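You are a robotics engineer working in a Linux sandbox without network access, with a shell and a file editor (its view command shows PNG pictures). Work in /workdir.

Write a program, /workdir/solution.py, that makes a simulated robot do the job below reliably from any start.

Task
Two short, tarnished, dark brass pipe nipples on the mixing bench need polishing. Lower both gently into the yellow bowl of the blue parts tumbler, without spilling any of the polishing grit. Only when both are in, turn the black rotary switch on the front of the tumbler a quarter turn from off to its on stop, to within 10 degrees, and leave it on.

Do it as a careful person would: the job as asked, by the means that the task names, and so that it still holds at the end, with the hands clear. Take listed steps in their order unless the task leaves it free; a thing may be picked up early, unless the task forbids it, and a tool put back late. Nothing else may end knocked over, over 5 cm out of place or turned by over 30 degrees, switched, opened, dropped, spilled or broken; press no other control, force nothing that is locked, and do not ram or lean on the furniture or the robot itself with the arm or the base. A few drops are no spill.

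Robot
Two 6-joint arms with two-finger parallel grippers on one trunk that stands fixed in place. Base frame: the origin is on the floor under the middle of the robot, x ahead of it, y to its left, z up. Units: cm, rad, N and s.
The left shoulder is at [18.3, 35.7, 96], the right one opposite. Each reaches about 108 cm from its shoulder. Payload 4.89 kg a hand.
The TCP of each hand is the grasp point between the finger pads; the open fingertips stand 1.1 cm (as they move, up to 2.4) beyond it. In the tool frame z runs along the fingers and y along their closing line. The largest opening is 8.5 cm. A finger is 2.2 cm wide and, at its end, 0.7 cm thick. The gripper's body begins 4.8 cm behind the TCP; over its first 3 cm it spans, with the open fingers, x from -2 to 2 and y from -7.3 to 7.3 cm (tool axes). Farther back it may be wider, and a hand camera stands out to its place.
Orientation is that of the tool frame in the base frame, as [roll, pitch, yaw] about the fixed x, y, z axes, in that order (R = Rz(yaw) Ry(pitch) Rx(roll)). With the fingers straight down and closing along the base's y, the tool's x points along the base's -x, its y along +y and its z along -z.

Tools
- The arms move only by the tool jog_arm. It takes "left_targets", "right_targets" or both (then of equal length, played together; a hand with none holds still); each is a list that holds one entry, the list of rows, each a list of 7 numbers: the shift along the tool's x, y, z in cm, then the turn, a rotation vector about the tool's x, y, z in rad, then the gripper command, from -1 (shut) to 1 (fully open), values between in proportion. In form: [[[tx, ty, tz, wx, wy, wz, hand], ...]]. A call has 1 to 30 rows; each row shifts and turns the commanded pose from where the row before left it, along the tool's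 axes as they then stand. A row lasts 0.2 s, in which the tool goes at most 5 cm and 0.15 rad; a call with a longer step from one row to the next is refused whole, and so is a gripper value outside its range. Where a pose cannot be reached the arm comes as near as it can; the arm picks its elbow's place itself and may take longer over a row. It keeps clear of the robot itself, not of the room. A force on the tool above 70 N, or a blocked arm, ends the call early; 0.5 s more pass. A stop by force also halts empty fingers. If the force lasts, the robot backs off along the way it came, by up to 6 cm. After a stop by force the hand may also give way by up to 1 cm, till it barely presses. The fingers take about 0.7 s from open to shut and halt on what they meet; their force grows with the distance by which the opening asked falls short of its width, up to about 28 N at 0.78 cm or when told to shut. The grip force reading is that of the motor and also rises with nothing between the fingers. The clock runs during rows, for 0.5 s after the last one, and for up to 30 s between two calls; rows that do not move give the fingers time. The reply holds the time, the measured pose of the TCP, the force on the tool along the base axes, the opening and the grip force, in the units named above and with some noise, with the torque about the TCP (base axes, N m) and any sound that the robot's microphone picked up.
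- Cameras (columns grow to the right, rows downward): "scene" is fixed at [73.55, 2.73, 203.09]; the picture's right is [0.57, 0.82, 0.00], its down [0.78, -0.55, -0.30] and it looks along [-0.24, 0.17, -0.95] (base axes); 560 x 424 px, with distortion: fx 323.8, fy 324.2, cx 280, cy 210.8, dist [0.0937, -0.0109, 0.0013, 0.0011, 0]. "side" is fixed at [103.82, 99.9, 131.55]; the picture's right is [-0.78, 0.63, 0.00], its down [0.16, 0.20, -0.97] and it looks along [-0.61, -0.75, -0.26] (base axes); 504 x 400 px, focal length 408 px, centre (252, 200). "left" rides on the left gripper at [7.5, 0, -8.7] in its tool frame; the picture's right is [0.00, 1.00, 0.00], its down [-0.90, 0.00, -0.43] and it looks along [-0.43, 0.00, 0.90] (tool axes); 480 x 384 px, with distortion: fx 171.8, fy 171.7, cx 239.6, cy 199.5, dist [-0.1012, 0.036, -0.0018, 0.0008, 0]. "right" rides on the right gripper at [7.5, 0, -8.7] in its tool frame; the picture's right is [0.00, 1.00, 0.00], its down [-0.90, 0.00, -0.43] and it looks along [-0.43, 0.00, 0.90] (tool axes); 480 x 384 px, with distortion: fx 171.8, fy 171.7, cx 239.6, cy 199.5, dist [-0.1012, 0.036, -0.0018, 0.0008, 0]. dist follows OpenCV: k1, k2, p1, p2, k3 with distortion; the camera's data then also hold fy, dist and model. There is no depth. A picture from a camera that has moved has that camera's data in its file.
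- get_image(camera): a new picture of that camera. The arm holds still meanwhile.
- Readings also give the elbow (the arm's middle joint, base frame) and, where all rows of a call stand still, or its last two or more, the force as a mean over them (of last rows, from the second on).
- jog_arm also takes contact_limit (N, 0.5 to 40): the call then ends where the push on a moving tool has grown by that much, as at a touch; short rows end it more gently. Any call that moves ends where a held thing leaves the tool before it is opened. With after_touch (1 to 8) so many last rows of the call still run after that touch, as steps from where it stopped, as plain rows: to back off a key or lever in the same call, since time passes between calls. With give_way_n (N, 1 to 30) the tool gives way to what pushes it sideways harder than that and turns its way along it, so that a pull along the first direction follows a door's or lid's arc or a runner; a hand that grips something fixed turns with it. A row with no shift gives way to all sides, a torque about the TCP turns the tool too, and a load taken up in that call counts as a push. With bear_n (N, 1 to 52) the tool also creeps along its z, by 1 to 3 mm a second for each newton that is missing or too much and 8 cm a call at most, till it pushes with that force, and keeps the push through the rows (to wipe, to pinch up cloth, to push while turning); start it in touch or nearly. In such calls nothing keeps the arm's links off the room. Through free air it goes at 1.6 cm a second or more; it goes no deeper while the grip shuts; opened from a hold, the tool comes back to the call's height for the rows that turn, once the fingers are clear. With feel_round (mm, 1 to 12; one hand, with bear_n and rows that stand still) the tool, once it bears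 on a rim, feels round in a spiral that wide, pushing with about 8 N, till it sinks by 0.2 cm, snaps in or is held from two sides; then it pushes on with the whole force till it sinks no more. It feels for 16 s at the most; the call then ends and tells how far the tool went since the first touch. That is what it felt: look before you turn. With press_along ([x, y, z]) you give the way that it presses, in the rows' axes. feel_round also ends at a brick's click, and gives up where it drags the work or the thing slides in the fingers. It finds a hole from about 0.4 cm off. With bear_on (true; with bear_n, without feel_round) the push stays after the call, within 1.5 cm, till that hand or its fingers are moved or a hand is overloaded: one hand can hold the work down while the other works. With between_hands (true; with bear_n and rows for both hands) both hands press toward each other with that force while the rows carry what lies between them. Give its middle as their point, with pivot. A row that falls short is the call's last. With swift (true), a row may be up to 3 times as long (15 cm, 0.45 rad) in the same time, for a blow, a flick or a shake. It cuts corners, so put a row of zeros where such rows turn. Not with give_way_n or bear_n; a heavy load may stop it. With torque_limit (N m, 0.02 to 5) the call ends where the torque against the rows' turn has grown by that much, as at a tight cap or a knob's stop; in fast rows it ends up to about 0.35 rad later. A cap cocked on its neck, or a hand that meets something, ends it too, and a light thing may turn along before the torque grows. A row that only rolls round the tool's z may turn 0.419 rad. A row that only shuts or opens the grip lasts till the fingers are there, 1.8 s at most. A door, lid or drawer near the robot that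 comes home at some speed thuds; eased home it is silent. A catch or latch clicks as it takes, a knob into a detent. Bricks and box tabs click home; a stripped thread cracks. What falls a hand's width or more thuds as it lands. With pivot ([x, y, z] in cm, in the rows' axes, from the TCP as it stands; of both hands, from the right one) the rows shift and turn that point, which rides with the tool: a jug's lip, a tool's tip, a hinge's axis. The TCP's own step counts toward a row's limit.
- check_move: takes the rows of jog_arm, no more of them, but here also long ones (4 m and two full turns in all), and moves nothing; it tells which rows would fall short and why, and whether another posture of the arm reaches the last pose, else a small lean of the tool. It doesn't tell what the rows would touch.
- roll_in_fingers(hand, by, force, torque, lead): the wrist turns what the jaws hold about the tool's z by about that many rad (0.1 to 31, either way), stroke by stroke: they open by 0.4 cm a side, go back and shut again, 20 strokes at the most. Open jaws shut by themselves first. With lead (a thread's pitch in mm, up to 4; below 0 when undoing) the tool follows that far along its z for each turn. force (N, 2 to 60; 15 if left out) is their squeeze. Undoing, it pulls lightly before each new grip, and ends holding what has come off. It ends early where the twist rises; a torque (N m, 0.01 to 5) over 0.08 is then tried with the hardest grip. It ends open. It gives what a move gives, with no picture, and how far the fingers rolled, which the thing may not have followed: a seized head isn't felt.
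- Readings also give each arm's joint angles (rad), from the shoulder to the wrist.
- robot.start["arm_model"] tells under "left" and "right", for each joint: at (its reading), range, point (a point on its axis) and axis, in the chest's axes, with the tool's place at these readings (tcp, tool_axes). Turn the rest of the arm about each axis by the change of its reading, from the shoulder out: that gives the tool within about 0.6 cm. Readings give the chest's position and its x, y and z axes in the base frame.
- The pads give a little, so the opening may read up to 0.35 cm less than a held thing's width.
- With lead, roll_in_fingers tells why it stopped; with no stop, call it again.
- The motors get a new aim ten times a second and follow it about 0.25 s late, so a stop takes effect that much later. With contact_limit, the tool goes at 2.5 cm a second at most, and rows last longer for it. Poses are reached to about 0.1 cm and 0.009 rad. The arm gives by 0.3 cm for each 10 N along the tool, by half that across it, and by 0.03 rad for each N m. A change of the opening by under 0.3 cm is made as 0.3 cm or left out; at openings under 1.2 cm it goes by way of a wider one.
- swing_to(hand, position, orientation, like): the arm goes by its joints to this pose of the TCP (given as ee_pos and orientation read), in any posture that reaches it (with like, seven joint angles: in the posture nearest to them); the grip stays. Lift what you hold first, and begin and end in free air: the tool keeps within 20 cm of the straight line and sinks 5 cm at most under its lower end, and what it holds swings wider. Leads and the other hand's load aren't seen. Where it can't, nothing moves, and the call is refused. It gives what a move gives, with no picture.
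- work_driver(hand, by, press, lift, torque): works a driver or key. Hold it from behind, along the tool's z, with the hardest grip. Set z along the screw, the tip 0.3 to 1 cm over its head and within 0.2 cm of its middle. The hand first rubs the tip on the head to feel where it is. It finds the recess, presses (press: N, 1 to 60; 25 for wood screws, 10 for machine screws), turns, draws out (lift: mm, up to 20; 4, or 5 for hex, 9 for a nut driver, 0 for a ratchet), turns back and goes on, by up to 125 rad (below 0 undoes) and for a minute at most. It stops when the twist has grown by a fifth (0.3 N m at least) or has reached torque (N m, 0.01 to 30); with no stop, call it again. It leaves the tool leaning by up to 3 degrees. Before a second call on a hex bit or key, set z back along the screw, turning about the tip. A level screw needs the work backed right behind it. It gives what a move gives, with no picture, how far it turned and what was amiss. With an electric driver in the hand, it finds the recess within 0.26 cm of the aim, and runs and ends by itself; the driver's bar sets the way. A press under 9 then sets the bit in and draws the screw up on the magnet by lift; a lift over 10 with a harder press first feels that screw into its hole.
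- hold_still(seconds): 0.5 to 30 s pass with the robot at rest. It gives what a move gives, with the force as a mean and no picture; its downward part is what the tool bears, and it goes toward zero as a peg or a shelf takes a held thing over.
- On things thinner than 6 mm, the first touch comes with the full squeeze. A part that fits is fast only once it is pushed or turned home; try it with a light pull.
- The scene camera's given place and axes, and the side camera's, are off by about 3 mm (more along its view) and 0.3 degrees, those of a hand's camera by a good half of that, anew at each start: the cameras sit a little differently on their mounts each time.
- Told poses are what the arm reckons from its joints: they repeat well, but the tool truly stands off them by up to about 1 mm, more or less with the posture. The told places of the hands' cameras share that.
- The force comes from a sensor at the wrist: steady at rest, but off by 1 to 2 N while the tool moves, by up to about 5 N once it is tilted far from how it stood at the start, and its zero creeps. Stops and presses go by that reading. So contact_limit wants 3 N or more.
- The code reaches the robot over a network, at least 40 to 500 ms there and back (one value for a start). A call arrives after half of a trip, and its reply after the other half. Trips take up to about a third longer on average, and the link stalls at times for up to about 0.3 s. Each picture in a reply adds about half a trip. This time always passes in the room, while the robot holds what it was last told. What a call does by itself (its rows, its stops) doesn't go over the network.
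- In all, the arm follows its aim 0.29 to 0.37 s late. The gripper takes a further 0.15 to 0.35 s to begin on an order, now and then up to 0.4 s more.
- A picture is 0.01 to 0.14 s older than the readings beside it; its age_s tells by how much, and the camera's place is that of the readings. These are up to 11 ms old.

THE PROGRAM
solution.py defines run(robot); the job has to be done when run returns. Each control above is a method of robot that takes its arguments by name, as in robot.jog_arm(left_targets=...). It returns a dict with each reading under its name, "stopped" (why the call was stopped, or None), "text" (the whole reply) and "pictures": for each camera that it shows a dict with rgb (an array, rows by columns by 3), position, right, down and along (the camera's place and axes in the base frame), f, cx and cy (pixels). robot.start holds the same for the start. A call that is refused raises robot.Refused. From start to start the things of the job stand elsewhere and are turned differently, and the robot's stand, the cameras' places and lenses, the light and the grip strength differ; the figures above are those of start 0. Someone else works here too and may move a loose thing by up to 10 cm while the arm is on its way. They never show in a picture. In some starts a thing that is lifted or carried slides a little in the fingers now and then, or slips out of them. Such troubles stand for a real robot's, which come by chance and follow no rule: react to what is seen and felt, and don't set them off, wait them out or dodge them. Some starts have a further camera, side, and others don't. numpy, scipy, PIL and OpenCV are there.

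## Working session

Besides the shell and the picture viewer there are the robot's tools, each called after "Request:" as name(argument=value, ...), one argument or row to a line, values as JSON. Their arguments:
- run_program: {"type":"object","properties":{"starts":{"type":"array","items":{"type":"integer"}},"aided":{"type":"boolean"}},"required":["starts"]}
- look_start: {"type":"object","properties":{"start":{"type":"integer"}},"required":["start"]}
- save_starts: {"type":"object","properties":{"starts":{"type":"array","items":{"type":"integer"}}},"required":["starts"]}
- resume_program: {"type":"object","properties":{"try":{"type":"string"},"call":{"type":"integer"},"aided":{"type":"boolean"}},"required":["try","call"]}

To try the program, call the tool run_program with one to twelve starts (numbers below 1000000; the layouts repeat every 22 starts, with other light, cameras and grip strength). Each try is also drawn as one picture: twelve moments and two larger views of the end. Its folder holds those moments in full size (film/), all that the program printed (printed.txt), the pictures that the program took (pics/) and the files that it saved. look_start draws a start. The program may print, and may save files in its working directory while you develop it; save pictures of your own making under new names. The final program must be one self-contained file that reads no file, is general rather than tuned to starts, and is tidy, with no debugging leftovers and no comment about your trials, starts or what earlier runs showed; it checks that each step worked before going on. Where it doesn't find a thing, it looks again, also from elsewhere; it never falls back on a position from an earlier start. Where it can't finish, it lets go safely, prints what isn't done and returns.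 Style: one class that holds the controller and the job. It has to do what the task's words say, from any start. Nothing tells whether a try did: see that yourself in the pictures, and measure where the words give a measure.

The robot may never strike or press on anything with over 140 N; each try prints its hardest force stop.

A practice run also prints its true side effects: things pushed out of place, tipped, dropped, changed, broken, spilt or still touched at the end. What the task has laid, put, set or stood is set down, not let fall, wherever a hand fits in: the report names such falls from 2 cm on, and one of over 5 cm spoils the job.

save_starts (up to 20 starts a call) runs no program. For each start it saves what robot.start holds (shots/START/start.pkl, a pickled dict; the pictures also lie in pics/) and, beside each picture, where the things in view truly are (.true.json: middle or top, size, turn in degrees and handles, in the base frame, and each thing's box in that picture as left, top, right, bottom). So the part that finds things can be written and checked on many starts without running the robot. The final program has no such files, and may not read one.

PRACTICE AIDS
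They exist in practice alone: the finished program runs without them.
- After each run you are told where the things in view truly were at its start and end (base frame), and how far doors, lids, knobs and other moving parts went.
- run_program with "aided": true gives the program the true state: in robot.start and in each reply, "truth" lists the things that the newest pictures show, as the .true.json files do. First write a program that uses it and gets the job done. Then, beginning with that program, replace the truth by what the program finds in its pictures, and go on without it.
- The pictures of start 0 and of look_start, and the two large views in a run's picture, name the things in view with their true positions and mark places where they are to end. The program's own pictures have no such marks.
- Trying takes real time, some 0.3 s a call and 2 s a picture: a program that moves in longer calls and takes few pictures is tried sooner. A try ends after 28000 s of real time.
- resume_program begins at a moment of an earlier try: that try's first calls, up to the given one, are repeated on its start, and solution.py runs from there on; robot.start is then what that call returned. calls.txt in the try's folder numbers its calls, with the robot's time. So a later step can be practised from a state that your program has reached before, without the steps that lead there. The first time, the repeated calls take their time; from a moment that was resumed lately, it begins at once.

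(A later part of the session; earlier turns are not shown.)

```bash
cd /workdir; cat solution.py | sed -n 1,420p
```

```text
"""Put two brass nipples into the parts tumbler, then switch the tumbler on.

The left arm does the work and finds everything with its own camera. Lengths are in cm and
angles in degrees. Once the tumbler is found, places are given in its frame: the origin is on
the bench under the middle of the bowl, x runs from the tumbler's front to its back, y to the
left and z up. A pose is a pair of place and tool axes, a nipple a pair of centre and axis.
"""
import itertools

import cv2
import numpy as np
from scipy.spatial import cKDTree
from scipy.spatial.transform import Rotation

UP = np.array([0.0, 0.0, 1.0])


class TumblerJob:
    """Controller for the left arm and its camera, and the steps of the job."""

    BENCH_HEIGHT = 88.0
    RIM_HEIGHT = 16.9
    GRIT_HEIGHT = 11.5
    TRAVEL_HEIGHT = 23.5
    KNOB = np.array([-12.15, -5.5, 4.0])

    # Boxes to keep clear of, each as its lowest and its highest corner.
    FIXTURES = np.array([
        [[-10, -9.6, 0], [10, 9.6, 10]],            # housing
        [[-8.6, -8.6, 10], [-7.9, 8.6, 17]],        # the four walls of the bowl
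        [[7.9, -8.6, 10], [8.6, 8.6, 17]],
        [[-8.6, -8.6, 10], [8.6, -7.9, 17]],
        [[-8.6, 7.9, 10], [8.6, 8.6, 17]],
        [[-12.7, -6.8, 2.7], [-10, -4.2, 5.3]],     # knob
        [[21, -200, -90], [60, 200, 150]],          # wall
        [[3, 7, 35], [22, 200, 150]],               # parts drawers
        [[5, -70, 26], [22, -24, 150]],             # first aid cabinet
    ])
    CLUTTER_LAYER = np.array([[[-39, -22, -5], [22, 200, 8]]])
    SCALE_BODY = np.array([[[-19.8, -15, -5], [14.5, 15, 6.3]]])
    TIN_WALLS = np.array([[[-6.1, -8.1, -5], [-5.6, 8.1, 7]], [[5.6, -8.1, -5], [6.1, 8.1, 7]],
                          [[-6.1, -8.1, -5], [6.1, -7.6, 7]], [[-6.1, 7.6, -5], [6.1, 8.1, 7]]])

    # Where the camera should be for a survey of the bench, and what it should look at.
    SURVEY = np.array([
        [[-27, -14, 38], [-23, -10, 0]], [[-43, -12, 38], [-34, -10, 0]], [[-43, 7, 38], [-35, 7, 0]],
        [[-43, 26, 38], [-35, 24, 0]], [[-27, 30, 38], [-22, 30, 0]], [[-27, 9, 38], [-23, 10, 0]],
        [[-14, 20, 38], [-2, 22, 0]],
    ], float)
    BOWL_VIEWS = np.array([
        [[-14, 9, 38], [0, 0, 13]], [[-20, 0, 42], [0, 0, 13]], [[-14, -9, 38], [0, 0, 13]],
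    ], float)
    OVERVIEW = np.array([[-32, -3, 46], [-14, 0, 5]], float)

    PARKING = np.array([30.0, -27.0, 137.0])
    CAMERA = np.array([7.5, 0.0, -8.7])
    FULL_OPENING = 8.52

    def __init__(self, robot):
        self.robot = robot
        self.state = robot.start
        self.opening = self.FULL_OPENING
        self.origin, self.axes = np.zeros(3), np.eye(3)
        self.mount_error = np.zeros(3)
        self.bench_tone = None
        self.empty_bowl = []
        self.clutter = []
        self.nipples = []
        self.tried_grasps = []
        self.lifted_from = None
        self.undone = ['the nipples are not both in the bowl', 'the tumbler is not switched on']

    # ---- Geometry

    @staticmethod
    def turn(axis, angle):
        return Rotation.from_euler(axis, angle, degrees=True).as_matrix()

    @staticmethod
    def attitude(heading, lean, roll=0):
        """Tool axes with the fingers down, leaning toward the heading, and the camera behind."""
        return Rotation.from_euler('ZYZ', [heading, 180 - lean, -roll], degrees=True).as_matrix()

    @staticmethod
    def direction(heading):
        return np.array([np.cos(np.radians(heading)), np.sin(np.radians(heading)), 0.0])

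    @staticmethod
    def elevation(sine):
        return np.degrees(np.arcsin(min(abs(sine), 1)))

    @staticmethod
    def grid(xs, ys, z):
        return np.dstack([*np.meshgrid(xs, ys, indexing='ij'), np.full((len(xs), len(ys)), z)])

    @staticmethod
    def shifted(pose, shift):
        return pose[0] + shift, pose[1]

    def local(self, points):
        return (np.asarray(points) - self.origin) @ self.axes

    def move_frame(self, shift, turn):
        self.origin, self.axes = self.origin + self.axes @ shift, self.axes @ turn

    def tool(self, hand='left'):
        axes = Rotation.from_euler('xyz', self.state[hand + '_orientation']).as_matrix()
        return self.local(self.state[hand + '_ee_pos']), self.axes.T @ axes

    def foot(self):
        return self.local(self.arm_model('left')[0][0])

    def bearing(self, point):
        """Heading from the foot of the left arm to a point."""
        x, y, _ = point - self.foot()
        return np.degrees(np.arctan2(y, x))

    @staticmethod
    def ground(points):
        """Height of what lies under the points: the bench or the tumbler's base plate."""
        return 0.7 * (np.abs(points[..., :2]).max(-1) < 13.4)

    def in_bowl(self, nipple):
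        return np.abs(nipple[0][:2]).max() < 7.5 and nipple[0][2] > self.GRIT_HEIGHT - 1

    # ---- Arm model and clearance

    def arm_model(self, hand):
        """Joint points, joint axes, reference angles and tool pose, in the base frame."""
        model = self.robot.start['arm_model'][hand]
        chest = np.array(self.robot.start['chest axes'])
        offset = np.array(self.robot.start['chest position'])
        used = np.linalg.norm(model['axis'], axis=1) > 0.5
        points = np.array(model['point'])[used] @ chest + offset
        axes = np.array(model['axis'])[used] @ chest
        tool = np.array(model['tcp']) @ chest + offset, (np.array(model['tool_axes']) @ chest).T
        return points, axes, np.array(model['at'])[used], tool

    def joints(self, hand):
        return np.delete(self.state[hand + '_joint angles'], 2)

    def forward(self, hand, angles):
        """Joint points, joint axes, tool place and tool axes for each row of joint angles."""
        points, axes, reference, (tcp, tool_axes) = self.arm_model(hand)
        turn, shift = np.tile(np.eye(3), (len(angles), 1, 1)), np.zeros((len(angles), 3))
        moved_points, moved_axes = [], []
        for point, axis, change in zip(points, axes, (angles - reference).T):
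            moved_points.append(turn @ point + shift)
            moved_axes.append(turn @ axis)
            turn = turn @ Rotation.from_rotvec(np.outer(change, axis)).as_matrix()
            shift = moved_points[-1] - turn @ point
        return (self.local(np.stack(moved_points, 1)), np.stack(moved_axes, 1) @ self.axes,
                self.local(turn @ tcp + shift), self.axes.T @ turn @ tool_axes)

    def inverse(self, places, attitudes):
        """Joint angles of the left arm in its present posture, and whether they reach with ease."""
        angles = np.tile(self.joints('left'), (len(places), 1))
        low = np.array([-2.9, -1.6, 0.25, -1.1, 0.4, -2.9])
        high = np.array([2.9, 1.9, 2.6, 4.7, 2.75, 2.9])
        for _ in range(25):
            points, axes, tcp, tool_axes = self.forward('left', angles)
            twist = Rotation.from_matrix(attitudes @ tool_axes.transpose(0, 2, 1)).as_rotvec()
            error = np.hstack([(places - tcp) / 30, twist])
            jacobian = np.concatenate([np.cross(axes, tcp[:, None] - points) / 30, axes], 2)
            normal = jacobian @ jacobian.transpose(0, 2, 1) + 1e-3 * np.eye(6)
            step = np.linalg.solve(normal, jacobian @ error[..., None])[..., 0]
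            step /= np.maximum(1, np.abs(step).max(1, keepdims=True) / 0.3)
            angles = np.clip(angles + step, low, high)
        swing = Rotation.from_matrix(attitudes @ self.tool()[1].T).magnitude()
        return angles, (np.linalg.norm(error, axis=1) < 0.003) & (swing < 2.85)

    def link_spheres(self, hand, angles):
        """Centres of spheres, 6 cm in radius, that cover the arm from the shoulder on."""
        points, _, tcp, tool_axes = self.forward(hand, angles)
        foot, shoulder, elbow, wrist_1, wrist_2, _ = points.transpose(1, 0, 2)
        chain = [shoulder + 0.25 * (shoulder - foot), shoulder, elbow + shoulder - foot,
                 elbow, wrist_1, wrist_2, tcp - 24.2 * tool_axes[..., 2]]
        return np.stack([a + share * (b - a) for a, b in zip(chain, chain[1:])
                         for share in (0, 0.25, 0.5, 0.75)] + chain[-1:], 1)

    @staticmethod
    def hand_spheres(opening):
        """Rows of x, y, z (tool axes) and radius that cover the gripper and its camera."""
        half = opening / 2
        finger = [(0.6, half + 0.5, z, 0.55) for z in (1.8, 0.7, -0.4)]
        finger += [(0.5, half + 0.65, -1.5, 0.7), (0.6, half + 1.0, -2.4, 0.85), (0.6, half + 2.5, -2.8, 0.85),
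                   (0.7, half / 2 + 4.25, -5.1, 1.0), (0.9, 6.0, -7.5, 1.0)]
        spheres = [(x * a, y * b, z, r) for x, y, z, r in finger for a in (-1, 1) for b in (-1, 1)]
        return np.array(spheres + [(0, -1.8, -7, 2.3), (0, 1.8, -7, 2.3), (0, 0, -12.5, 4.2),
                                   (0, 0, -17, 4.0), (-4, 0, -10, 2.6), (5, 0, -11.7, 1.3),
                                   (8.1, 0, -10, 2.3)])

    @staticmethod
    def box_distance(points, boxes):
        """Distance from each point to the nearest box; below zero inside."""
        x, y, z = np.moveaxis(points, -1, 0)
        nearest = np.inf
        for middle, half in zip(boxes.mean(1), np.ptp(boxes, axis=1) / 2):
            gap = np.array([np.abs(side - m) - h for side, m, h in zip((x, y, z), middle, half)])
            nearest = np.minimum(nearest, np.linalg.norm(np.maximum(gap, 0), axis=0) + np.minimum(gap.max(0), 0))
        return nearest

    @staticmethod
    def nipple_distance(points, nipple):
        centre, axis = nipple
        radial = np.linalg.norm(np.cross(points - centre, axis), axis=-1)
        return np.maximum(radial - 1.7, np.abs((points - centre) @ axis) - 2.5)

    def arm_room(self, places, attitudes):
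        """Room round the arm's links at each pose; minus infinity where it is out of reach."""
        angles, reached = self.inverse(places, attitudes)
        links = self.link_spheres('left', angles)
        other_tcp, other_axes = self.tool('right')
        other = cKDTree(np.vstack([self.link_spheres('right', self.joints('right')[None])[0],
                                   other_tcp - np.outer([3, 10, 17], other_axes[:, 2])]))
        room = np.minimum(self.box_distance(links, np.vstack([self.FIXTURES, self.CLUTTER_LAYER])),
                          other.query(links)[0] - 9).min(1) - 6
        return np.where(reached, np.minimum(room, other.query(places)[0] - 18), -np.inf)

    def hand_room(self, places, attitudes, opening, target):
        """Room round the hand at each pose. Gaps to the ground and the target count for more."""
        points, shut = (places[:, None] + self.hand_spheres(width)[:, :3] @ attitudes.transpose(0, 2, 1)
                        for width in (opening, 4.0))
        radii = self.hand_spheres(opening)[:, 3]
        gaps = [self.box_distance(points, self.FIXTURES) - radii, 5 * (shut[..., 2] - self.ground(points) - radii)]
        gaps += [self.box_distance((points - middle) @ axes, boxes) - radii for middle, axes, boxes in self.clutter]
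        gaps += [(self.nipple_distance(points, nipple) - radii) * (2 if nipple is target else 1)
                 for nipple in self.nipples]
        return np.min(gaps, (0, 2))

    def choose(self, options, openings, target=None):
        """The best of several pairs of cost and poses: its poses, its opening and its room."""
        costs, plans = zip(*options)
        places, attitudes = (np.array(column) for column in zip(*itertools.chain(*plans)))
        room = np.minimum(self.arm_room(places, attitudes),
                          [self.hand_room(places, attitudes, opening, target) for opening in openings])
        room = room.reshape(len(openings), len(plans), -1).min(2)
        worth = np.minimum(room, 2) + 3 * np.minimum(room - 0.5, 0) - costs
        width, best = np.unravel_index(np.argmax(worth), worth.shape)
        return plans[best], openings[width], room[width, best]

    # ---- Planning

    def plan_view(self, camera, target):
        """A pose with the camera near the given place and the target clear of the fingers."""
        options = []
        for x, y in itertools.product((-12, -6, 0, 6, 12), (-16, -8, 0)):
            place = camera + [x, y, 0]
            if np.linalg.norm((place - self.foot())[:2]) < 25:
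                continue
            for offset, lean in itertools.product(range(-50, 51, 25), (-10, 0, 10, 20, 30)):
                axes = self.attitude(self.bearing(place) + offset, lean)
                behind, beside, depth = (target - place) @ axes
                cost = 0.05 * np.hypot(x, y) + 1.5 * abs(behind / depth + 0.09) + 0.5 * abs(beside / depth)
                options.append((cost + 0.006 * abs(offset), [(place - axes @ self.CAMERA, axes)]))
        if options:
            (pose,), _, room = self.choose(options, [self.FULL_OPENING])
            if room > 0.5:
                return pose
        return None

    def grasp_options(self, nipple, shifts):
        """Costs and poses for grips across or along the nipple, shifted along the tool's x and up."""
        centre, axis = nipple
        bearing = self.bearing(centre)
        gate = np.array([min(centre[0], -6), centre[1]])
        gate = np.r_[gate * min(1, 15 / np.abs(gate).max()), self.TRAVEL_HEIGHT]
        tried = [line for place, line in self.tried_grasps if np.linalg.norm(place - centre) < 2.5]
        for offset, lean, roll in itertools.product(range(-90, 91, 15), (0, 10, 20, 27, 34, 42), range(-105, 106, 15)):
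            axes = self.attitude(bearing + offset, lean, roll)
            skew = self.elevation(axes[:, 1] @ axis)
            if abs(offset + roll) > 105 or 28 < skew < 66:
                continue
            cost = 0.03 * min(skew, 90 - skew) + 0.7 * (skew > 45) + 0.003 * abs(offset) + 0.005 * abs(roll)
            cost += 0.01 * abs(lean - 20) + sum(abs(axes[:, 1] @ line) > 0.95 for line in tried)
            for slide, rise in shifts:
                grip = centre - 1.3 * axes[:, 2] + slide * axes[:, 0] + rise * (1 + abs(axis[2])) * UP
                hover = grip + 8.8 * UP
                places = gate, (gate + hover) / 2, hover, grip + 3 * UP, grip
                yield cost + 0.6 * abs(slide) + rise, [(place, axes) for place in places]

    def plan_grasp(self, nipple):
        """Poses from beside the bowl down to a grip on the nipple, their opening and their room."""
        for shifts in [(0, 0)], list(itertools.product((-0.7, 0, 0.7), (0, 0.5))):
            poses, opening, room = self.choose(self.grasp_options(nipple, shifts), [6.2, 5.4, 4.6, 7.4], nipple)
            if room > 1.5:
                break
        return poses, opening, room

    def plan_release(self, held, opening):
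        """Poses that bring a nipple, given in tool axes, down to the grit, and their room.

        A nipple on its end could topple once the bowl shakes, so the last two poses ease it onto
        its side with a fingertip.
        """
        centre, axis = held
        bearing = self.bearing(np.zeros(3))
        uprightness = self.elevation(self.tool()[1][2] @ axis)
        nudges = (-3.6, 3.6) if uprightness > 45 else (0,)
        others = [nipple for nipple in self.nipples if self.in_bowl(nipple)]
        options = []
        for side, offset, lean, nudge in itertools.product(range(0, 360, 45), range(-45, 46, 15),
                                                           (0, 10, 20, 27, 34), nudges):
            axes = self.attitude(bearing + offset, lean)
            line = axes @ axis
            height = self.GRIT_HEIGHT + 2.5 * abs(line[2]) + 1.6 * np.hypot(*line[:2])
            spot = 3.3 * self.direction(side) + height * UP
            rest = spot + 1.1 * nudge * axes[:, 1]
            cost = sum(max(0, 4.2 - self.nipple_distance(place, other)) for place in (spot, rest) for other in others)
            cost += max(0, np.abs(rest[:2]).max() - 4.2) + 0.1 * (6.6 - spot[0] - rest[0])
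            cost += 0.003 * abs(offset) + 0.04 * abs(self.elevation(line[2]) - uprightness)
            down = spot - axes @ centre
            top = np.r_[spot[:2], self.GRIT_HEIGHT + 4.1] - 2.2 * axes[:, 2]
            over = np.array([min(down[0], 1), down[1], self.TRAVEL_HEIGHT])
            places = over, down + 2.5 * UP, down, top, top + nudge * axes[:, 1]
            options.append((cost, [(place, axes) for place in places]))
        poses, _, room = self.choose(options, [opening])
        return poses, room

    def knob_pose(self, roll, back=0.0):
        """The fingertips round the knob from above, rolled about its axis, or drawn back from it."""
        axes = self.turn('x', roll) @ self.attitude(0, 18)
        return self.KNOB - axes @ [-0.1, 0, 1.1 + back], axes

    # ---- Motion

    def jog(self, rows, hand='left', **limits):
        """Play rows of shifts and turns; returns why they were stopped, or None."""
        grip = 2 * self.opening / self.FULL_OPENING - 1 if hand == 'left' else 1
        rows = [[*map(float, row), grip] for row in rows]
        for first in range(0, len(rows), 30):
            self.state = self.robot.jog_arm(**{hand + '_targets': [rows[first:first + 30]]}, **limits)
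            if self.state['stopped']:
                return self.state['stopped']
        return None

    def move(self, *poses, hand='left', step=4.0, **limits):
        """Take a hand through the poses in steps of at most so many cm; True if it arrived."""
        rows = []
        for (start, axes), (end, end_axes) in zip([self.tool(hand), *poses], poses):
            twist = Rotation.from_matrix(axes.T @ end_axes).as_rotvec()
            count = int(max(np.linalg.norm(end - start) / step, np.linalg.norm(twist) / 0.14)) + 1
            for share in np.r_[0.5, np.ones(count - 1), 0.5] if count > 2 else np.ones(count):
                rows.append(np.r_[axes.T @ (end - start), twist] * share / count)
                axes = axes @ Rotation.from_rotvec(twist * share / count).as_matrix()
        stopped = self.jog(rows + [np.zeros(6)], hand, **limits)
        return not stopped and np.linalg.norm(self.tool(hand)[0] - poses[-1][0]) < 0.7

    def set_opening(self, opening, **limits):
        self.opening = min(opening, self.FULL_OPENING)
        self.jog([np.zeros(6)], **limits)

    def holds(self):
        """Whether the shut fingers have a nipple between them, crosswise or lengthwise."""
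        self.state = self.robot.hold_still(seconds=0.5)
        return self.opening == 0 and 2.7 < self.state['left_opening'] < 5.9

    def rise(self):
        """Draw the hand up out of whatever it is in, to the height at which it travels."""
        place, axes = self.tool()
        if place[2] < self.TRAVEL_HEIGHT - 1:
            clear = place + min(7, self.TRAVEL_HEIGHT - place[2]) * UP
            back = clear + axes[:, 2] * (self.TRAVEL_HEIGHT - clear[2]) / axes[2, 2]
            self.move((clear, axes), (back, axes), step=2)

    # ---- Pictures

    def look(self, camera='left'):
        """A picture, its tones (log yellowness, greenness, lightness) and where it is clear of the fingers."""
        picture = self.robot.get_image(camera=camera)['pictures'][camera]
        return self.developed(picture, self.opening if camera == 'left' else None)

    @staticmethod
    def developed(picture, opening):
        red, green, blue = cv2.split(np.log(cv2.GaussianBlur(picture['rgb'].astype(np.float32), (0, 0), 0.7) + 4))
        clear = np.ones_like(red)
        if opening is not None:
            gap = int(6.5 * opening)
            clear[220:] = 0
            clear[:300, 240 - gap:240 + gap] = 1
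        return dict(picture, tones=np.dstack([green - blue, green - red, green]), clear=clear)

    def lens(self, view):
        """Place of a view's camera, and rows of its right, down and along."""
        axes = np.array([view['right'], view['down'], view['along']]) @ self.axes
        return self.local(view['position']) + self.mount_error @ axes, axes

    def pixels(self, view, points):
        """Columns and rows at which a view shows the points."""
        camera, axes = self.lens(view)
        x, y, depth = np.moveaxis(((points - camera) @ axes.T).astype(np.float32), -1, 0)
        x, y = (np.clip(side / np.maximum(depth, 1e-3), -2, 2) for side in (x, y))
        k1, k2, p1, p2, k3 = map(float, view.get('dist', np.zeros(5)))
        square = x * x + y * y
        gain = 1 + square * (k1 + square * (k2 + square * k3)) + 2 * (p1 * y + p2 * x)
        return (float(view['cx']) + float(view['f']) * (x * gain + p2 * square),
                float(view['cy']) + float(view.get('fy', view['f'])) * (y * gain + p1 * square))

    def sample(self, view, image, points):
        """Values of a view's image at a 2-D array of points; zero outside the picture."""
        return cv2.remap(image, *self.pixels(view, points), cv2.INTER_LINEAR)

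    def silhouette(self, view, points):
        """Mask of the pixels that a convex body with these corners fills."""
        corners = np.column_stack(self.pixels(view, points)).round().astype(np.int32)
        return cv2.fillConvexPoly(np.zeros(view['clear'].shape, np.uint8), cv2.convexHull(corners), 1) > 0

    @staticmethod
    def ramp(values, threshold, width):
        return np.clip((values - threshold) / width, -1, 1).astype(np.float32)

    def tumbler_maps(self, view):
        """How well each pixel fits the bowl, the housing and a label, from -1 to 1."""
        yellow, green, light = cv2.split(view['tones'] - np.median(view['tones'], (0, 1)))
        warmth = yellow - green
        relief = cv2.morphologyEx(light, cv2.MORPH_TOPHAT, np.ones((17, 17)))
        label = np.minimum(self.ramp(relief, 0.3, 0.3), self.ramp(warmth, -0.35, 0.3))
        maps = np.dstack([self.ramp(warmth, 0.42, 0.15), self.ramp(-warmth, 0.4, 0.2), label])
        return view['clear'][..., None] * maps
```

```bash
cd /workdir; cat solution.py | sed -n 420,823p
```

```text
    def nipple_maps(self, view):
        """How well each pixel fits a nipple's olive side, brass end and dark bore, from -1 to 1."""
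        yellow, green, light = cv2.split(view['tones'] - self.bench_tone)
        outline = self.rounded_square(9.0, 3.0)
        bowl = self.silhouette(view, np.vstack([outline + 10 * UP, outline + self.RIM_HEIGHT * UP]))
        brassy, dark = self.ramp(yellow, 0.22, 0.12), self.ramp(-light, 0.35, 0.25)
        side = np.minimum.reduce([brassy, dark, self.ramp(green, -0.22, 0.06)])
        end = np.maximum(np.minimum(brassy, self.ramp(green, -0.45, 0.1)), self.ramp(light, 0.6, 0.2))
        bore = np.minimum(self.ramp(yellow, 0.1, 0.2), dark)
        return (view['clear'] * ~bowl)[..., None] * np.dstack([side, np.minimum(end, 0.7), np.minimum(bore, 0.7)])

    def cover_maps(self, view, empty):
        """How surely each pixel has lost the pattern of the grit that a view of the empty bowl shows."""
        camera, axes = self.lens(view)
        lens = np.array([[view['f'], 0, view['cx']], [0, view.get('fy', view['f']), view['cy']], [0, 0, 1]])
        pixels = np.dstack(np.indices(view['clear'].shape, float)[::-1])
        slopes = cv2.undistortPoints(pixels.reshape(-1, 1, 2), lens, np.array(view.get('dist', np.zeros(5))))
        rays = slopes.reshape(pixels.shape) @ axes[:2] + axes[2]
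        floor = camera + rays * (self.GRIT_HEIGHT - camera[2]) / np.minimum(rays[..., 2:], -0.01)
        lights = self.sample(empty, empty['tones'], floor)[..., 2], view['tones'][..., 2]
        before, now = (light - cv2.GaussianBlur(light, (0, 0), 2) for light in lights)
        shared, old, new, darkening = (cv2.GaussianBlur(image, (0, 0), 2)
                                       for image in (before * now, before ** 2, now ** 2, lights[0] - lights[1]))
        covered = self.ramp(-shared / (np.maximum(old, new) + 1e-4), -0.36, 0.3)
        side = np.minimum(covered, self.ramp(darkening, 0.05, 0.2))
        on_grit = np.abs(floor[..., :2]).max(-1) < 6.8
        return (view['clear'] * on_grit)[..., None] * np.dstack([side, covered, covered])

    # ---- Shapes: rows of place, outward normal times area, and the map that should fit there

    @staticmethod
    def patch(corner, side, other_side, pitch, kind):
        sides = np.array([side, other_side], float)
        counts = np.ceil(np.linalg.norm(sides, axis=1) / pitch).astype(int)
        return [np.r_[corner + (np.array(cell) + 0.5) / counts @ sides, np.cross(*sides) / counts.prod(), kind]
                for cell in np.ndindex(*counts)]

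    def prism(self, outline, low, high, pitch, kind):
        return [row for a, b in zip(outline, np.roll(outline, -1, 0))
                for row in self.patch(a + low * UP, b - a, (high - low) * UP, pitch, kind)]

    def rounded_square(self, half, radius):
        return np.array([(half - radius) * np.sqrt(2) * self.direction(corner) + radius * self.direction(corner + arc)
                         for corner in (45, 135, 225, 315) for arc in (-45, -15, 15, 45)])

    def tumbler_shape(self):
        rim = self.rounded_square(8.5, 3.0)
        rows = self.prism(rim, 11, self.RIM_HEIGHT, 1.5, 0)
        rows += self.prism(self.rounded_square(9.8, 2.0), 1.5, 10, 2.0, 1)
        for a, b in zip(rim, np.roll(rim, -1, 0)):
            for outer, inner in (1, 0.95), (0.95, 0.88), (0.88, 0.75), (0.75, 0):
                across = (outer + inner) / 2 * (b - a)
                rows += self.patch(inner * (a + b) / 2 - across / 2 + self.RIM_HEIGHT * UP,
                                   (outer - inner) * (a + b) / 2, across, (9, 3), 0)
        return np.array(rows)

    def label_shape(self):
        """The name plate and the labels "off" and "on" on the tumbler's front."""
        labels = (-2, 8, 7.1, 8.9), (-4.75, -2.45, 5, 6), (-8.45, -6.15, 5, 6)
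        return np.vstack([self.patch([-10, right, low], (high - low) * UP, [0, left - right, 0], 0.3, 2)
                          for right, left, low, high in labels])

    def nipple_shape(self):
        circle = np.array([self.direction(angle) for angle in range(0, 360, 20)])
        rows = self.prism(1.52 * circle, -2.5, -0.8, 0.9, 0) + self.prism(1.7 * circle, -0.8, 0.8, 0.9, 0)
        rows += self.prism(1.52 * circle, 0.8, 2.5, 0.9, 0)
        for end, radial in itertools.product((-UP, UP), circle):
            rows += [np.r_[1.28 * radial + 2.5 * end, 0.21 * end, 1], np.r_[0.65 * radial + 2.5 * end, 0.19 * end, 2]]
        return np.array(rows)

    def finger_shape(self):
        """The ends of the open fingers in tool axes, with strips of background beside them."""
        inner, tip = self.FULL_OPENING / 2, 0.87
        finger = np.vstack([self.patch([-1.1, inner, tip], [0, 0, -2], [2.2, 0, 0], 0.15, 0),
                            self.patch([1.1, inner, tip], [0, 0, -0.6], [0, 0.7, 0], 0.15, 0),
                            self.patch([-1.1, inner, tip], [2.2, 0, 0], [0, 0, 0.6], 0.15, 1),
                            self.patch([-1.1, inner, tip], [-0.6, 0, 0], [0, 0, -2], 0.15, 1),
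                            self.patch([1.1, inner, tip], [0, 0.7, 0], [0, 0, 0.6], 0.15, 1)])
        return np.vstack([finger, finger * [1, -1, 1, 1, -1, 1, 1]])

    # ---- Finding things

    def evidence(self, shape, views, maps, centres, turns):
        """For each view and pose: the fit summed over the solid angle of the shape, and that angle."""
        points = centres[:, None] + shape[:, :3] @ turns.transpose(0, 2, 1)
        normals = shape[:, 3:6] @ turns.transpose(0, 2, 1)
        sums, angles = [], []
        for view, image in zip(views, maps):
            rays = self.lens(view)[0] - points
            filled = np.maximum((normals * rays).sum(-1), 0) / (rays * rays).sum(-1) ** 1.5
            values = self.sample(view, image, points)[:, np.arange(len(shape)), shape[:, 6].astype(int)]
            sums.append((filled * values).sum(1))
            angles.append(filled.sum(1) + 1e-9)
        return np.array(sums), np.array(angles)

    def fit(self, shape, views, maps, centre, turn, spread):
        """The pose near a given one at which a shape fits best, and each view's mean fit there.

        The spread gives the first steps of the search along and round the three axes. A view in
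        which the shape is hidden counts for little.
        """
        chance = np.random.default_rng(0)
        for scale in np.geomspace(1, 0.04, 30):
            steps = np.vstack([np.zeros(6), chance.normal(size=(40, 6)) * spread * scale])
            centres = centre + steps[:, :3]
            turns = Rotation.from_rotvec(steps[:, 3:], degrees=True).as_matrix() @ turn
            sums, angles = self.evidence(shape, views, maps, centres, turns)
            best = np.argmax((np.maximum(sums, 0) + 0.02 * (sums + angles)).sum(0))
            centre, turn = centres[best], turns[best]
        return centre, turn, np.maximum(sums[:, best] / angles[:, best], 0)

    def spot_tumbler(self, view):
        """Set the frame roughly from one view, with the front toward the arm; True if it shows the bowl."""
        maps = self.tumbler_maps(view)
        plane = self.grid(np.arange(35, 121), np.arange(-60, 81), self.BENCH_HEIGHT + 14)
        warm = np.maximum(self.sample(view, maps, plane)[..., 0], 0)
        match = cv2.blur(warm, (13, 13)) - cv2.blur(warm, (33, 33))
        spot = plane[np.unravel_index(np.argmax(match), match.shape)] - 14 * UP
        fits = [self.fit(self.tumbler_shape(), [view], [maps], spot, self.turn('z', heading), [2, 2, 0, 0, 0, 10])
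                for heading in (0, 30, 60)]
        centre, turn, quality = max(fits, key=lambda fit: fit[2][0])
        sides = [turn @ self.turn('z', quarter) for quarter in (0, 90, 180, 270)]
        self.move_frame(centre, max(sides, key=lambda axes: axes[:, 0] @ self.direction(self.bearing(centre))))
        return quality[0] > 0.4

    def refine_tumbler(self, views, spread):
        """Correct the frame from several views; True if they show the tumbler and its labels."""
        maps = [self.tumbler_maps(view) for view in views]
        shift, turn, body = self.fit(self.tumbler_shape(), views, maps, np.zeros(3), np.eye(3),
                                     spread * np.array([1, 1, 1, 0, 0, 2]))
        shift, turn, labels = self.fit(self.label_shape(), views, maps, shift, turn, [0.3, 0.3, 0.3, 0, 0, 0])
        self.move_frame(shift, turn)
        return body.max() > 0.6 and labels.max() > 0.1

    def calibrate(self, views):
        """Measure how the camera sits on its mount from the fingers, and the colour of the bench."""
        light = np.max([view['tones'][..., 2] for view in views], 0)
        background = self.ramp(light, np.median(light[:220]) - 0.55, 0.35)
        place, axes = self.tool()
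        seen, _, quality = self.fit(self.finger_shape(), views[-1:], [np.dstack([-background, background])],
                                    place, axes, [0.3, 0.3, 0.3, 0, 0, 0])
        if quality[0] > 0.4:
            self.mount_error = self.lens(views[-1])[1] @ (place - seen)
        bench = self.grid(np.arange(-38, -14), np.arange(-19, 26), 0.0)
        tones = [self.sample(view, view['tones'], bench)[self.sample(view, view['clear'], bench) > 0.99]
                 for view in views]
        self.bench_tone = np.median(np.vstack(tones), 0)

    def find_box(self, views, size, height, headings, boxes):
        """Add a thing to the clutter where the views agree on a level rectangle, its top edge."""
        pitch = 0.25
        plane = self.grid(np.arange(-50, 22, pitch), np.arange(-26, 66, pitch), height)
        edges, count = [], 0
        for view in views:
            light = self.sample(view, view['tones'], plane)[..., 2]
            clear = cv2.erode(self.sample(view, view['clear'], plane), np.ones((5, 5))) > 0.99
            slope = cv2.Sobel(light, -1, 1, 0) + 1j * cv2.Sobel(light, -1, 0, 1)
            edges.append(clear * slope ** 2 / (np.abs(slope) ** 2 + 0.16))
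            count = count + clear
        agreement = (np.abs(sum(edges)) ** 2 - (np.abs(edges) ** 2).sum(0)) / np.maximum(count * (count - 1), 2)
        agreement = cv2.GaussianBlur(np.clip(agreement, -0.3, 0.3), (0, 0), 0.8)
        for middle, axes, taken in [(np.zeros(3), np.eye(3), self.FIXTURES[:1] * 1.2)] + self.clutter:
            agreement[self.box_distance((plane - middle) @ axes, taken) < 1.5] = -0.05
        matches = []
        for heading in headings:
            corners = cv2.boxPoints(((90, 90), np.array(size[::-1]) / pitch, -heading)).round().astype(np.int32)
            outline = cv2.polylines(np.zeros((181, 181), np.float32), [corners], True, 1)
            match = cv2.filter2D(agreement, -1, outline / outline.sum(), borderType=cv2.BORDER_CONSTANT)
            cell = np.unravel_index(np.argmax(match), match.shape)
            matches.append((match[cell], plane[cell] - height * UP, self.turn('z', heading)))
        quality, middle, axes = max(matches, key=lambda match: match[0])
        if quality > 0.07:
            self.clutter.append((middle, axes, boxes))

    def settled(self, centre, axis):
        """A nipple that stands or lies on the ground, set exactly on it; any other as it is."""
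        ground = self.ground(centre)
        if abs(axis[2]) > 0.85 and centre[2] < ground + 3.4:
            return np.r_[centre[:2], ground + 2.5], UP
        if abs(axis[2]) < 0.5 and centre[2] < ground + 2.3:
            return np.r_[centre[:2], np.clip(centre[2], 1.7, ground + 1.9)], axis * (1 - UP) / np.hypot(*axis[:2])
        return centre, axis

    def find_nipples(self, views, maps, space, spread):
        """Up to two nipples near a grid of places, standing or lying, on which at least two views agree."""
        shape = self.nipple_shape()
        turns = np.array([np.eye(3)] + [self.attitude(heading, 90) for heading in range(0, 180, 30)])
        found = []
        for _ in range(2):
            votes = sum(self.sample(view, cv2.GaussianBlur(np.maximum(image[..., 0], 0), (0, 0), 3), space)
                        for view, image in zip(views, maps))
            fits = []
            for _ in range(4):
                spot = space[np.unravel_index(np.argmax(votes), votes.shape)]
                votes[np.linalg.norm(space - spot, axis=-1) < 4] = 0
                sums, _ = self.evidence(shape, views, maps, np.tile(spot, (len(turns), 1)), turns)
                for turn in turns[[0, 1 + np.argmax(np.maximum(sums, 0).sum(0)[1:])]]:
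                    fits.append(self.fit(shape, views, maps, spot, turn, spread))
            centre, turn, quality = max(fits, key=lambda fit: fit[2].sum())
            if np.sort(quality)[-2] < 0.27 or np.linalg.norm(space - centre, axis=-1).min() > 3:
                break
            found.append(self.settled(centre, turn[:, 2]))
            for view, image in zip(views, maps):
                covered = self.silhouette(view, centre + 1.1 * shape[:, :3] @ turn.T)
                image[covered] = np.minimum(image[covered], 0)
        return found

    def still_there(self, nipple):
        """Whether a new picture shows the top of the nipple at its place."""
        view = self.look()
        centre, axis = nipple
        turn = Rotation.align_vectors([axis], [UP])[0].as_matrix()
        shape = self.nipple_shape()
        top = shape[shape[:, :3] @ turn[2] > 0.9]
        sums, angles = self.evidence(top, [view], [self.nipple_maps(view)], centre[None], turn[None])
        return sums.item() > 0.1 * angles.item()

    def knob_angle(self):
        """How far the knob is turned from off, read from the slant of its white pointer."""
        face = self.KNOB - [0.5, 0, 0]
        angles = np.arange(-45, 315)
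        rim = face + 1.4 * self.turn('x', angles[:, None] - 45)[..., 2]
        for lookout in (0, 7), (15, 4), (-15, 4):
            self.move(self.knob_pose(*lookout))
            view = self.look()
            disc = self.silhouette(view, rim)
            red = (view['tones'][..., 2] - view['tones'][..., 1])[disc]
            dark, bright = np.percentile(red, [40, 98])
            white = np.maximum(red - 0.4 * dark - 0.6 * bright, 1e-6)
            spreads, lines = np.linalg.eigh(np.cov(np.nonzero(disc)[::-1], aweights=white))
            if bright - dark > 0.4 and spreads[1] > 2.2 * spreads[0]:
                rays = np.column_stack(self.pixels(view, rim[:180])) - np.mean(self.pixels(view, rim), 1)
                return angles[np.argmin(np.abs(rays @ lines[:, 0]) / np.linalg.norm(rays, axis=1))]
        raise RuntimeError("the switch's pointer could not be seen")

    # ---- The job

    def find_tumbler(self):
        """Spot the tumbler from the scene camera, or else from the hand, and confirm it from near by."""
        lookouts = [(np.array([42.0, y, 135.0]), self.attitude(heading, 25)) for y, heading in ((45, -15), (15, -25))]
        for lookout in [None] + lookouts:
            if lookout:
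                self.move(lookout)
            first = self.look('left' if lookout else 'scene')
            pose = self.spot_tumbler(first) and self.plan_view(*self.OVERVIEW)
            if pose and self.move(pose) and self.refine_tumbler([first, self.look()], 1.0):
                return
            self.origin, self.axes = np.zeros(3), np.eye(3)
        raise RuntimeError('the tumbler was not found')

    def tour(self, poses):
        """Views from those of the poses that the hand can get to, each with its pose in the base frame."""
        self.opening = self.FULL_OPENING
        return [dict(self.look(), pose=(self.origin + self.axes @ pose[0], self.axes @ pose[1]))
                for pose in poses if pose and self.move(pose)]

    def survey(self, shift):
        """Look over the whole bench and into the bowl, and note the nipples and the clutter."""
        views = self.tour([self.plan_view(camera + shift, target) for camera, target in self.SURVEY])
        if len(views) < 3:
            raise RuntimeError('the hand could not get a view of the bench')
        if not self.empty_bowl:
            self.empty_bowl = bowl_views = self.tour([self.plan_view(*view) for view in self.BOWL_VIEWS])
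            self.calibrate(views + bowl_views)
            if not self.refine_tumbler(views + bowl_views, 0.5):
                raise RuntimeError('the tumbler was not seen from near by')
        else:
            bowl_views = self.tour([(self.local(view['pose'][0]), self.axes.T @ view['pose'][1])
                                    for view in self.empty_bowl])
        if len(bowl_views) < max(len(self.empty_bowl), 2):
            raise RuntimeError('the hand could not get a view into the bowl')
        views += bowl_views
        self.clutter = []
        self.find_box(views, (11.8, 15.8), 7.0, range(-90, 90, 3), self.TIN_WALLS)
        self.find_box(views, (26, 28.6), 6.2, range(-30, 31, 3), self.SCALE_BODY)
        bench = np.vstack([self.grid(np.arange(-46, 22), np.arange(-26, 54), z) for z in (2, 5, 8)])
        bowl = self.grid(np.arange(-6, 6.5, 0.5), np.arange(-6, 6.5, 0.5), self.GRIT_HEIGHT + 1.9)
        maps = list(map(self.nipple_maps, views))
        self.nipples = self.find_nipples(views, maps, bench, [0.7, 0.7, 0.7, 12, 12, 12])
        maps = list(map(self.cover_maps, bowl_views, self.empty_bowl))
        self.nipples += self.find_nipples(bowl_views, maps, bowl, [0.7, 0.7, 0, 0, 0, 12])

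    def pick(self, nipple):
        """Grip a nipple and lift it to beside the bowl; returns it in tool axes, or None on a miss."""
        (gate, _, hover, _, grip), self.opening, room = self.plan_grasp(nipple)
        centre, axis = nipple
        self.tried_grasps.append((centre, grip[1][:, 1]))
        if room < -1 or not self.move(gate, hover) or not self.still_there(nipple):
            return None
        if not self.move(grip, contact_limit=5):
            self.move(self.shifted(self.tool(), 0.5 * UP))
        if np.linalg.norm(self.tool()[0] - grip[0]) > 1 + abs(axis[2]):
            return None
        width = self.opening
        self.set_opening(0)
        if not self.holds():
            self.set_opening(width)
            return None
        self.lifted_from = place, axes = self.tool()
        self.nipples = [other for other in self.nipples if other is not nipple]
        self.move(hover, gate, step=3)
        held_axis = axis @ axes
        if abs(held_axis[1]) < 0.7:
            held_axis[1] = 0
        held = (centre - place) @ axes * [1, 0, 1], held_axis / np.linalg.norm(held_axis)
        return held if self.holds() else None

    def lower_into_bowl(self, held):
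        """Lower the held nipple till it meets the grit and let go; True if that came about."""
        opening = self.state['left_opening'] + 1.4
        for _ in range(3):
            (over, near, down, top, tipped), room = self.plan_release(held, opening)
            if room < -0.5 or not self.move(over, step=3):
                return False
            if self.move(near, step=1.5, contact_limit=4):
                self.move(self.shifted(down, -1.5 * UP), step=0.25, contact_limit=3)
            if not self.holds():
                return False
            place, axes = self.tool()
            if place[2] < down[0][2] + 1.8:
                self.set_opening(opening)
                self.move(top, tipped, step=0.4, contact_limit=6)
                return self.move(self.shifted(self.tool(), 2 * UP), over, step=1.5)
            self.nipples.append((down[0] + axes @ held[0], UP))
            self.move(over, step=1.5)
        return False

    def let_go(self):
        """Set a nipple that is still held back where it was, and draw the hand up."""
        if self.holds():
            self.rise()
            place, axes = self.lifted_from
            self.move((np.r_[min(place[0], -6), place[1], self.TRAVEL_HEIGHT], axes), (place + 8 * UP, axes), step=2)
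            self.move((place - UP, axes), step=0.4, contact_limit=3)
            self.set_opening(self.state['left_opening'] + 1.4)
        self.rise()

    def load_bowl(self):
        """Bring nipples into the bowl one by one, till a survey shows both there."""
        lowered = 0
        shifts = itertools.cycle(np.array([[4, 6, 4], [-4, -6, -3], [6, -4, 0]]))
        shift = np.zeros(3)
        for _ in range(20):
            self.survey(shift)
            outside = [nipple for nipple in self.nipples if not self.in_bowl(nipple)]
            inside = len(self.nipples) - len(outside)
            both_seen = inside == 2 and (lowered >= 2 or not outside)
            one_hides_the_other = inside == 1 and lowered >= 2 and not outside and shift.any()
            if both_seen or one_hides_the_other:
                return
            held = outside and self.pick(min(outside, key=self.order))
            if held and self.lower_into_bowl(held):
                lowered += 1
            shift = np.zeros(3) if outside else next(shifts)
            self.let_go()
        raise RuntimeError('a nipple could not be found or brought into the bowl')

    def order(self, nipple):
        """Nipples that gave less trouble come first, and of those the nearer."""
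        return sum(np.linalg.norm(place - nipple[0]) < 2.5 for place, _ in self.tried_grasps), nipple[0][0]

    def switch_on(self):
        """Turn the knob in strokes, the last one a little beyond its stop, and read its pointer."""
        self.opening = 4.6
        if not self.move(self.knob_pose(0, 21), self.knob_pose(0, 7)):
            raise RuntimeError('the hand could not get to the switch')
        angle = self.knob_angle()
        for _ in range(5):
            before, half = angle, np.clip(98 - angle, 10, 48) / 2
            self.move(self.knob_pose(-half, 4))
            if self.move(self.knob_pose(-half), step=0.6, contact_limit=6):
                self.set_opening(0)
                self.move(*[self.knob_pose(roll) for roll in np.linspace(-half, half, 13)[1:]])
                self.set_opening(4.6)
            place, axes = self.tool()
            self.move((place - 5 * axes[:, 2], axes), step=1.5)
            angle = self.knob_angle()
            if angle > 85 or (angle > 80 and angle - before < half):
                return self.stand_by()
        raise RuntimeError('the switch did not reach its on stop')

    def stand_by(self):
        """Give the nipples two minutes to bed into the shaking grit, and see that the switch stays on."""
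        for _ in range(4):
            self.state = self.robot.hold_still(seconds=30)
        if self.knob_angle() < 80:
            raise RuntimeError('the switch did not stay at its on stop')

    def run(self):
        try:
            self.move((self.PARKING, self.tool('right')[1]), hand='right')
            self.find_tumbler()
            for step in self.load_bowl, self.switch_on:
                step()
                self.undone.pop(0)
            print('Done: both nipples are in the bowl and the tumbler is on.')
        except Exception as reason:
            print(f'Not done: {" and ".join(self.undone)}, because {reason}.')
        self.let_go()


def run(robot):
    TumblerJob(robot).run()
```

View /workdir/runs/041_start140/film.png

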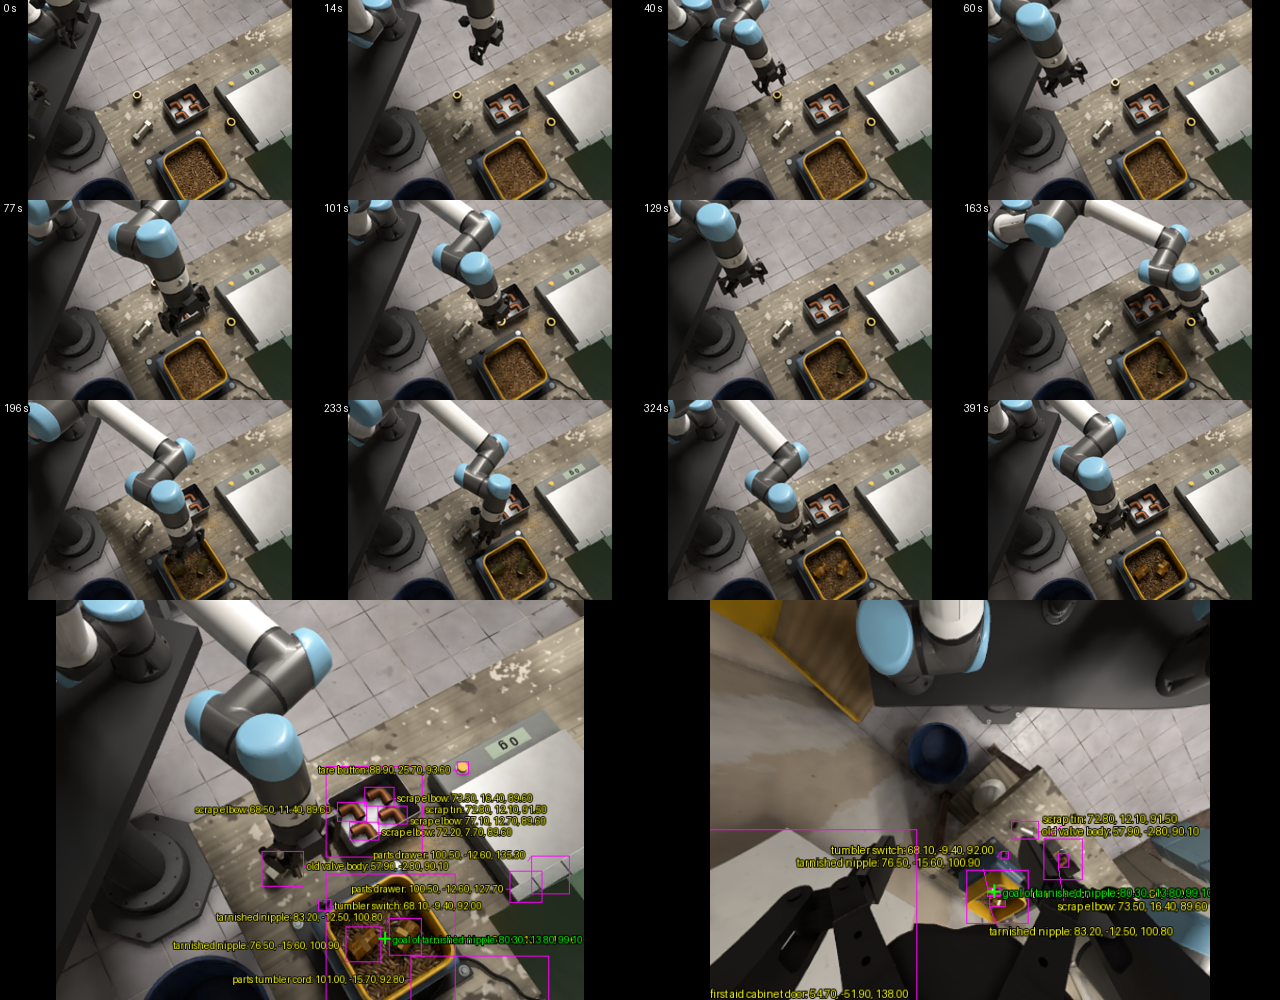

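```bash
cd /workdir; cat runs/041_start140/printed.txt; echo; cat runs/041_start140/calls.txt | cut -c1-160; ls runs/041_start140/pics runs/041_start140/film; cat dev/watch2.py
```

```text
Done: both nipples are in the bowl and the tumbler is on.

1 2.0 s jog_arm
2 2.2 s get_image
3 5.5 s jog_arm
4 5.7 s get_image
5 8.8 s jog_arm
6 8.9 s get_image
7 11.1 s jog_arm
8 11.3 s get_image
9 13.8 s jog_arm
10 14.0 s get_image
11 16.6 s jog_arm
12 16.8 s get_image
13 19.0 s jog_arm
14 19.2 s get_image
15 21.9 s jog_arm
16 22.1 s get_image
17 24.0 s jog_arm
18 24.2 s get_image
19 26.0 s jog_arm
20 26.2 s get_image
21 28.2 s jog_arm
22 28.3 s get_image
23 30.3 s jog_arm
24 30.5 s get_image
25 40.3 s jog_arm
26 40.5 s get_image
27 45.2 s jog_arm
28 47.0 s jog_arm
29 48.2 s hold_still
30 50.1 s jog_arm
31 51.3 s hold_still
32 54.9 s jog_arm
33 58.2 s jog_arm
34 58.4 s get_image
35 60.5 s jog_arm
36 60.7 s get_image
37 63.2 s jog_arm
38 63.4 s get_image
39 66.0 s jog_arm
40 66.2 s get_image
41 68.3 s jog_arm
42 68.5 s get_image
43 71.3 s jog_arm
44 71.5 s get_image
45 73.4 s jog_arm
46 73.6 s get_image
47 75.2 s jog_arm
48 75.3 s get_image
49 77.3 s jog_arm
50 77.5 s get_image
51 79.5 s jog_arm
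52 79.6 s get_image
53 88.5 s jog_arm
54 88.7 s get_image
55 93.3 s jog_arm
56 95.6 s jog_arm
57 96.8 s hold_still
58 100.7 s jog_arm
59 101.9 s hold_still
60 104.8 s jog_arm
61 108.2 s jog_arm
62 111.8 s jog_arm
63 113.0 s hold_still
64 114.7 s jog_arm
65 119.5 s jog_arm
66 122.0 s jog_arm
67 123.2 s hold_still
68 126.4 s jog_arm
69 126.6 s get_image
70 128.8 s jog_arm
71 128.9 s get_image
72 131.5 s jog_arm
73 131.7 s get_image
74 134.2 s jog_arm
75 134.4 s get_image
76 136.6 s jog_arm
77 136.8 s get_image
78 139.5 s jog_arm
79 139.7 s get_image
80 141.7 s jog_arm
81 141.8 s get_image
82 143.4 s jog_arm
83 143.6 s get_image
84 145.6 s jog_arm
85 145.7 s get_image
86 147.7 s jog_arm
87 147.9 s get_image
88 162.9 s jog_arm
89 163.1 s get_image
90 167.8 s jog_arm
91 169.8 s jog_arm
92 171.0 s hold_still
93 174.1 s jog_arm
94 175.3 s hold_still
95 179.1 s jog_arm
96 182.3 s jog_arm
97 186.1 s jog_arm
98 187.2 s hold_still
99 188.7 s jog_arm
100 193.6 s jog_arm
101 196.0 s jog_arm
102 197.2 s hold_still
103 200.3 s jog_arm
104 200.5 s get_image
105 202.6 s jog_arm
106 202.8 s get_image
107 205.4 s jog_arm
108 205.6 s get_image
109 208.1 s jog_arm
110 208.3 s get_image
111 210.4 s jog_arm
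112 210.6 s get_image
113 213.4 s jog_arm
114 213.6 s get_image
115 215.6 s jog_arm
116 215.8 s get_image
117 217.3 s jog_arm
118 217.5 s get_image
119 219.4 s jog_arm
120 219.6 s get_image
121 221.6 s jog_arm
122 221.8 s get_image
123 228.7 s jog_arm
124 230.0 s jog_arm
125 230.2 s get_image
126 232.5 s jog_arm
127 235.3 s jog_arm
128 237.0 s jog_arm
129 240.4 s jog_arm
130 242.7 s jog_arm
131 244.8 s jog_arm
132 246.6 s jog_arm
133 246.8 s get_image
134 248.8 s jog_arm
135 251.6 s jog_arm
136 253.2 s jog_arm
137 256.7 s jog_arm
138 258.8 s jog_arm
139 260.9 s jog_arm
140 262.7 s jog_arm
141 262.9 s get_image
142 293.7 s hold_still
143 324.4 s hold_still
144 355.1 s hold_still
145 385.8 s hold_still
146 387.0 s jog_arm
147 387.2 s get_image
148 388.5 s hold_still
149 391.3 s jog_arm
runs/041_start140/film:
00_0s.png
01_14s.png
02_40s.png
03_60s.png
04_77s.png
05_101s.png
06_129s.png
07_163s.png
08_196s.png
09_233s.png
10_324s.png
11_391s.png

runs/041_start140/pics:
000_left.json
000_left.png
000_right.json
000_right.png
000_scene.json
000_scene.png
000_side.json
000_side.png
002_scene.json
002_scene.png
004_left.json
004_left.png
007_left.json
007_left.png
009_left.json
009_left.png
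012_left.json
012_left.png
014_left.json
014_left.png
017_left.json
017_left.png
019_left.json
019_left.png
022_left.json
022_left.png
024_left.json
024_left.png
026_left.json
026_left.png
029_left.json
029_left.png
032_left.json
032_left.png
042_left.json
042_left.png
045_left.json
045_left.png
047_left.json
047_left.png
050_left.json
050_left.png
052_left.json
052_left.png
055_left.json
055_left.png
057_left.json
057_left.png
059_left.json
059_left.png
062_left.json
062_left.png
064_left.json
064_left.png
067_left.json
067_left.png
087_left.json
087_left.png
090_left.json
090_left.png
092_left.json
092_left.png
094_left.json
094_left.png
097_left.json
097_left.png
099_left.json
099_left.png
101_left.json
101_left.png
103_left.json
103_left.png
106_left.json
106_left.png
108_left.json
108_left.png
111_left.json
111_left.png
129_left.json
129_left.png
131_left.json
131_left.png
133_left.json
133_left.png
136_left.json
136_left.png
138_left.json
138_left.png
140_left.json
140_left.png
142_left.json
142_left.png
144_left.json
144_left.png
147_left.json
147_left.png
149_left.json
149_left.png
152_left.json
152_left.png
162_left.json
162_left.png
171_left.json
171_left.png
181_left.json
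181_left.png
import json
def run(robot):
    t0 = now = robot.start['clock']
    log = []
    for k in range(34):
        r = robot.get_image(camera='scene')
        log.append([now - t0, [(*t['centre'], t['yaw'], t['tilt'], t['foot_top_z'][1] - t['foot_top_z'][0]) for t in r['truth'] if 'nipple' in t['name']]])
        now = robot.hold_still(seconds=4 if k < 16 else 9)['clock']
    json.dump(log, open('watch.json', 'w'))
```

```bash
cd /workdir; cat dev/watch.py; echo ------; ls runs | tail -50; ls dev | head -100
```

```text
def run(robot):
    t0 = now = robot.start['clock']
    for k in range(26):
        r = robot.get_image(camera='scene')
        print(round(now - t0), [(*t['centre'], t['yaw'], t['tilt']) for t in r['truth'] if 'nipple' in t['name']])
        now = robot.hold_still(seconds=2 if k < 12 else 10)['clock']
------
024_start98
024_start99
025_start107
025_start108
025_start109
025_start110
025_start111
025_start112
025_start113
025_start114
025_start115
025_start116
025_start117
025_start118
026_start115
027_start115
028_start115
029_start115
030_start115
031_start110
032_start111
033_start113
034_start114
035_start116
036_start117
037_start118
038_start115
039_start115
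040_start119
040_start120
040_start121
040_start122
040_start123
040_start124
040_start125
040_start126
040_start127
040_start129
040_start130
040_start216
041_start131
041_start132
041_start133
041_start134
041_start135
041_start136
041_start137
041_start138
041_start139
041_start140
aided1.py
base.py
collect.py
core.py
data.py
ev.py
f.txt
f1.txt
f2.txt
job.py
job_dbg.py
job_tilt.py
job_v16.py
job_v23.py
job_v25.py
job_v40.py
logwrap.py
offline.py
see.py
seq.sh
show.sh
t.py
t10.py
t11.py
t12.py
t13.py
t14.py
t15.py
t16.py
t17.py
t18.py
t19.py
t2.py
t20.py
t21.py
t22.py
t23.py
t24.py
t25.py
t26.py
t27.py
t28.py
t29.py
t3.py
t4.py
t5.py
t6.py
t7.py
t8.py
t9.py
watch.py
watch2.py
```

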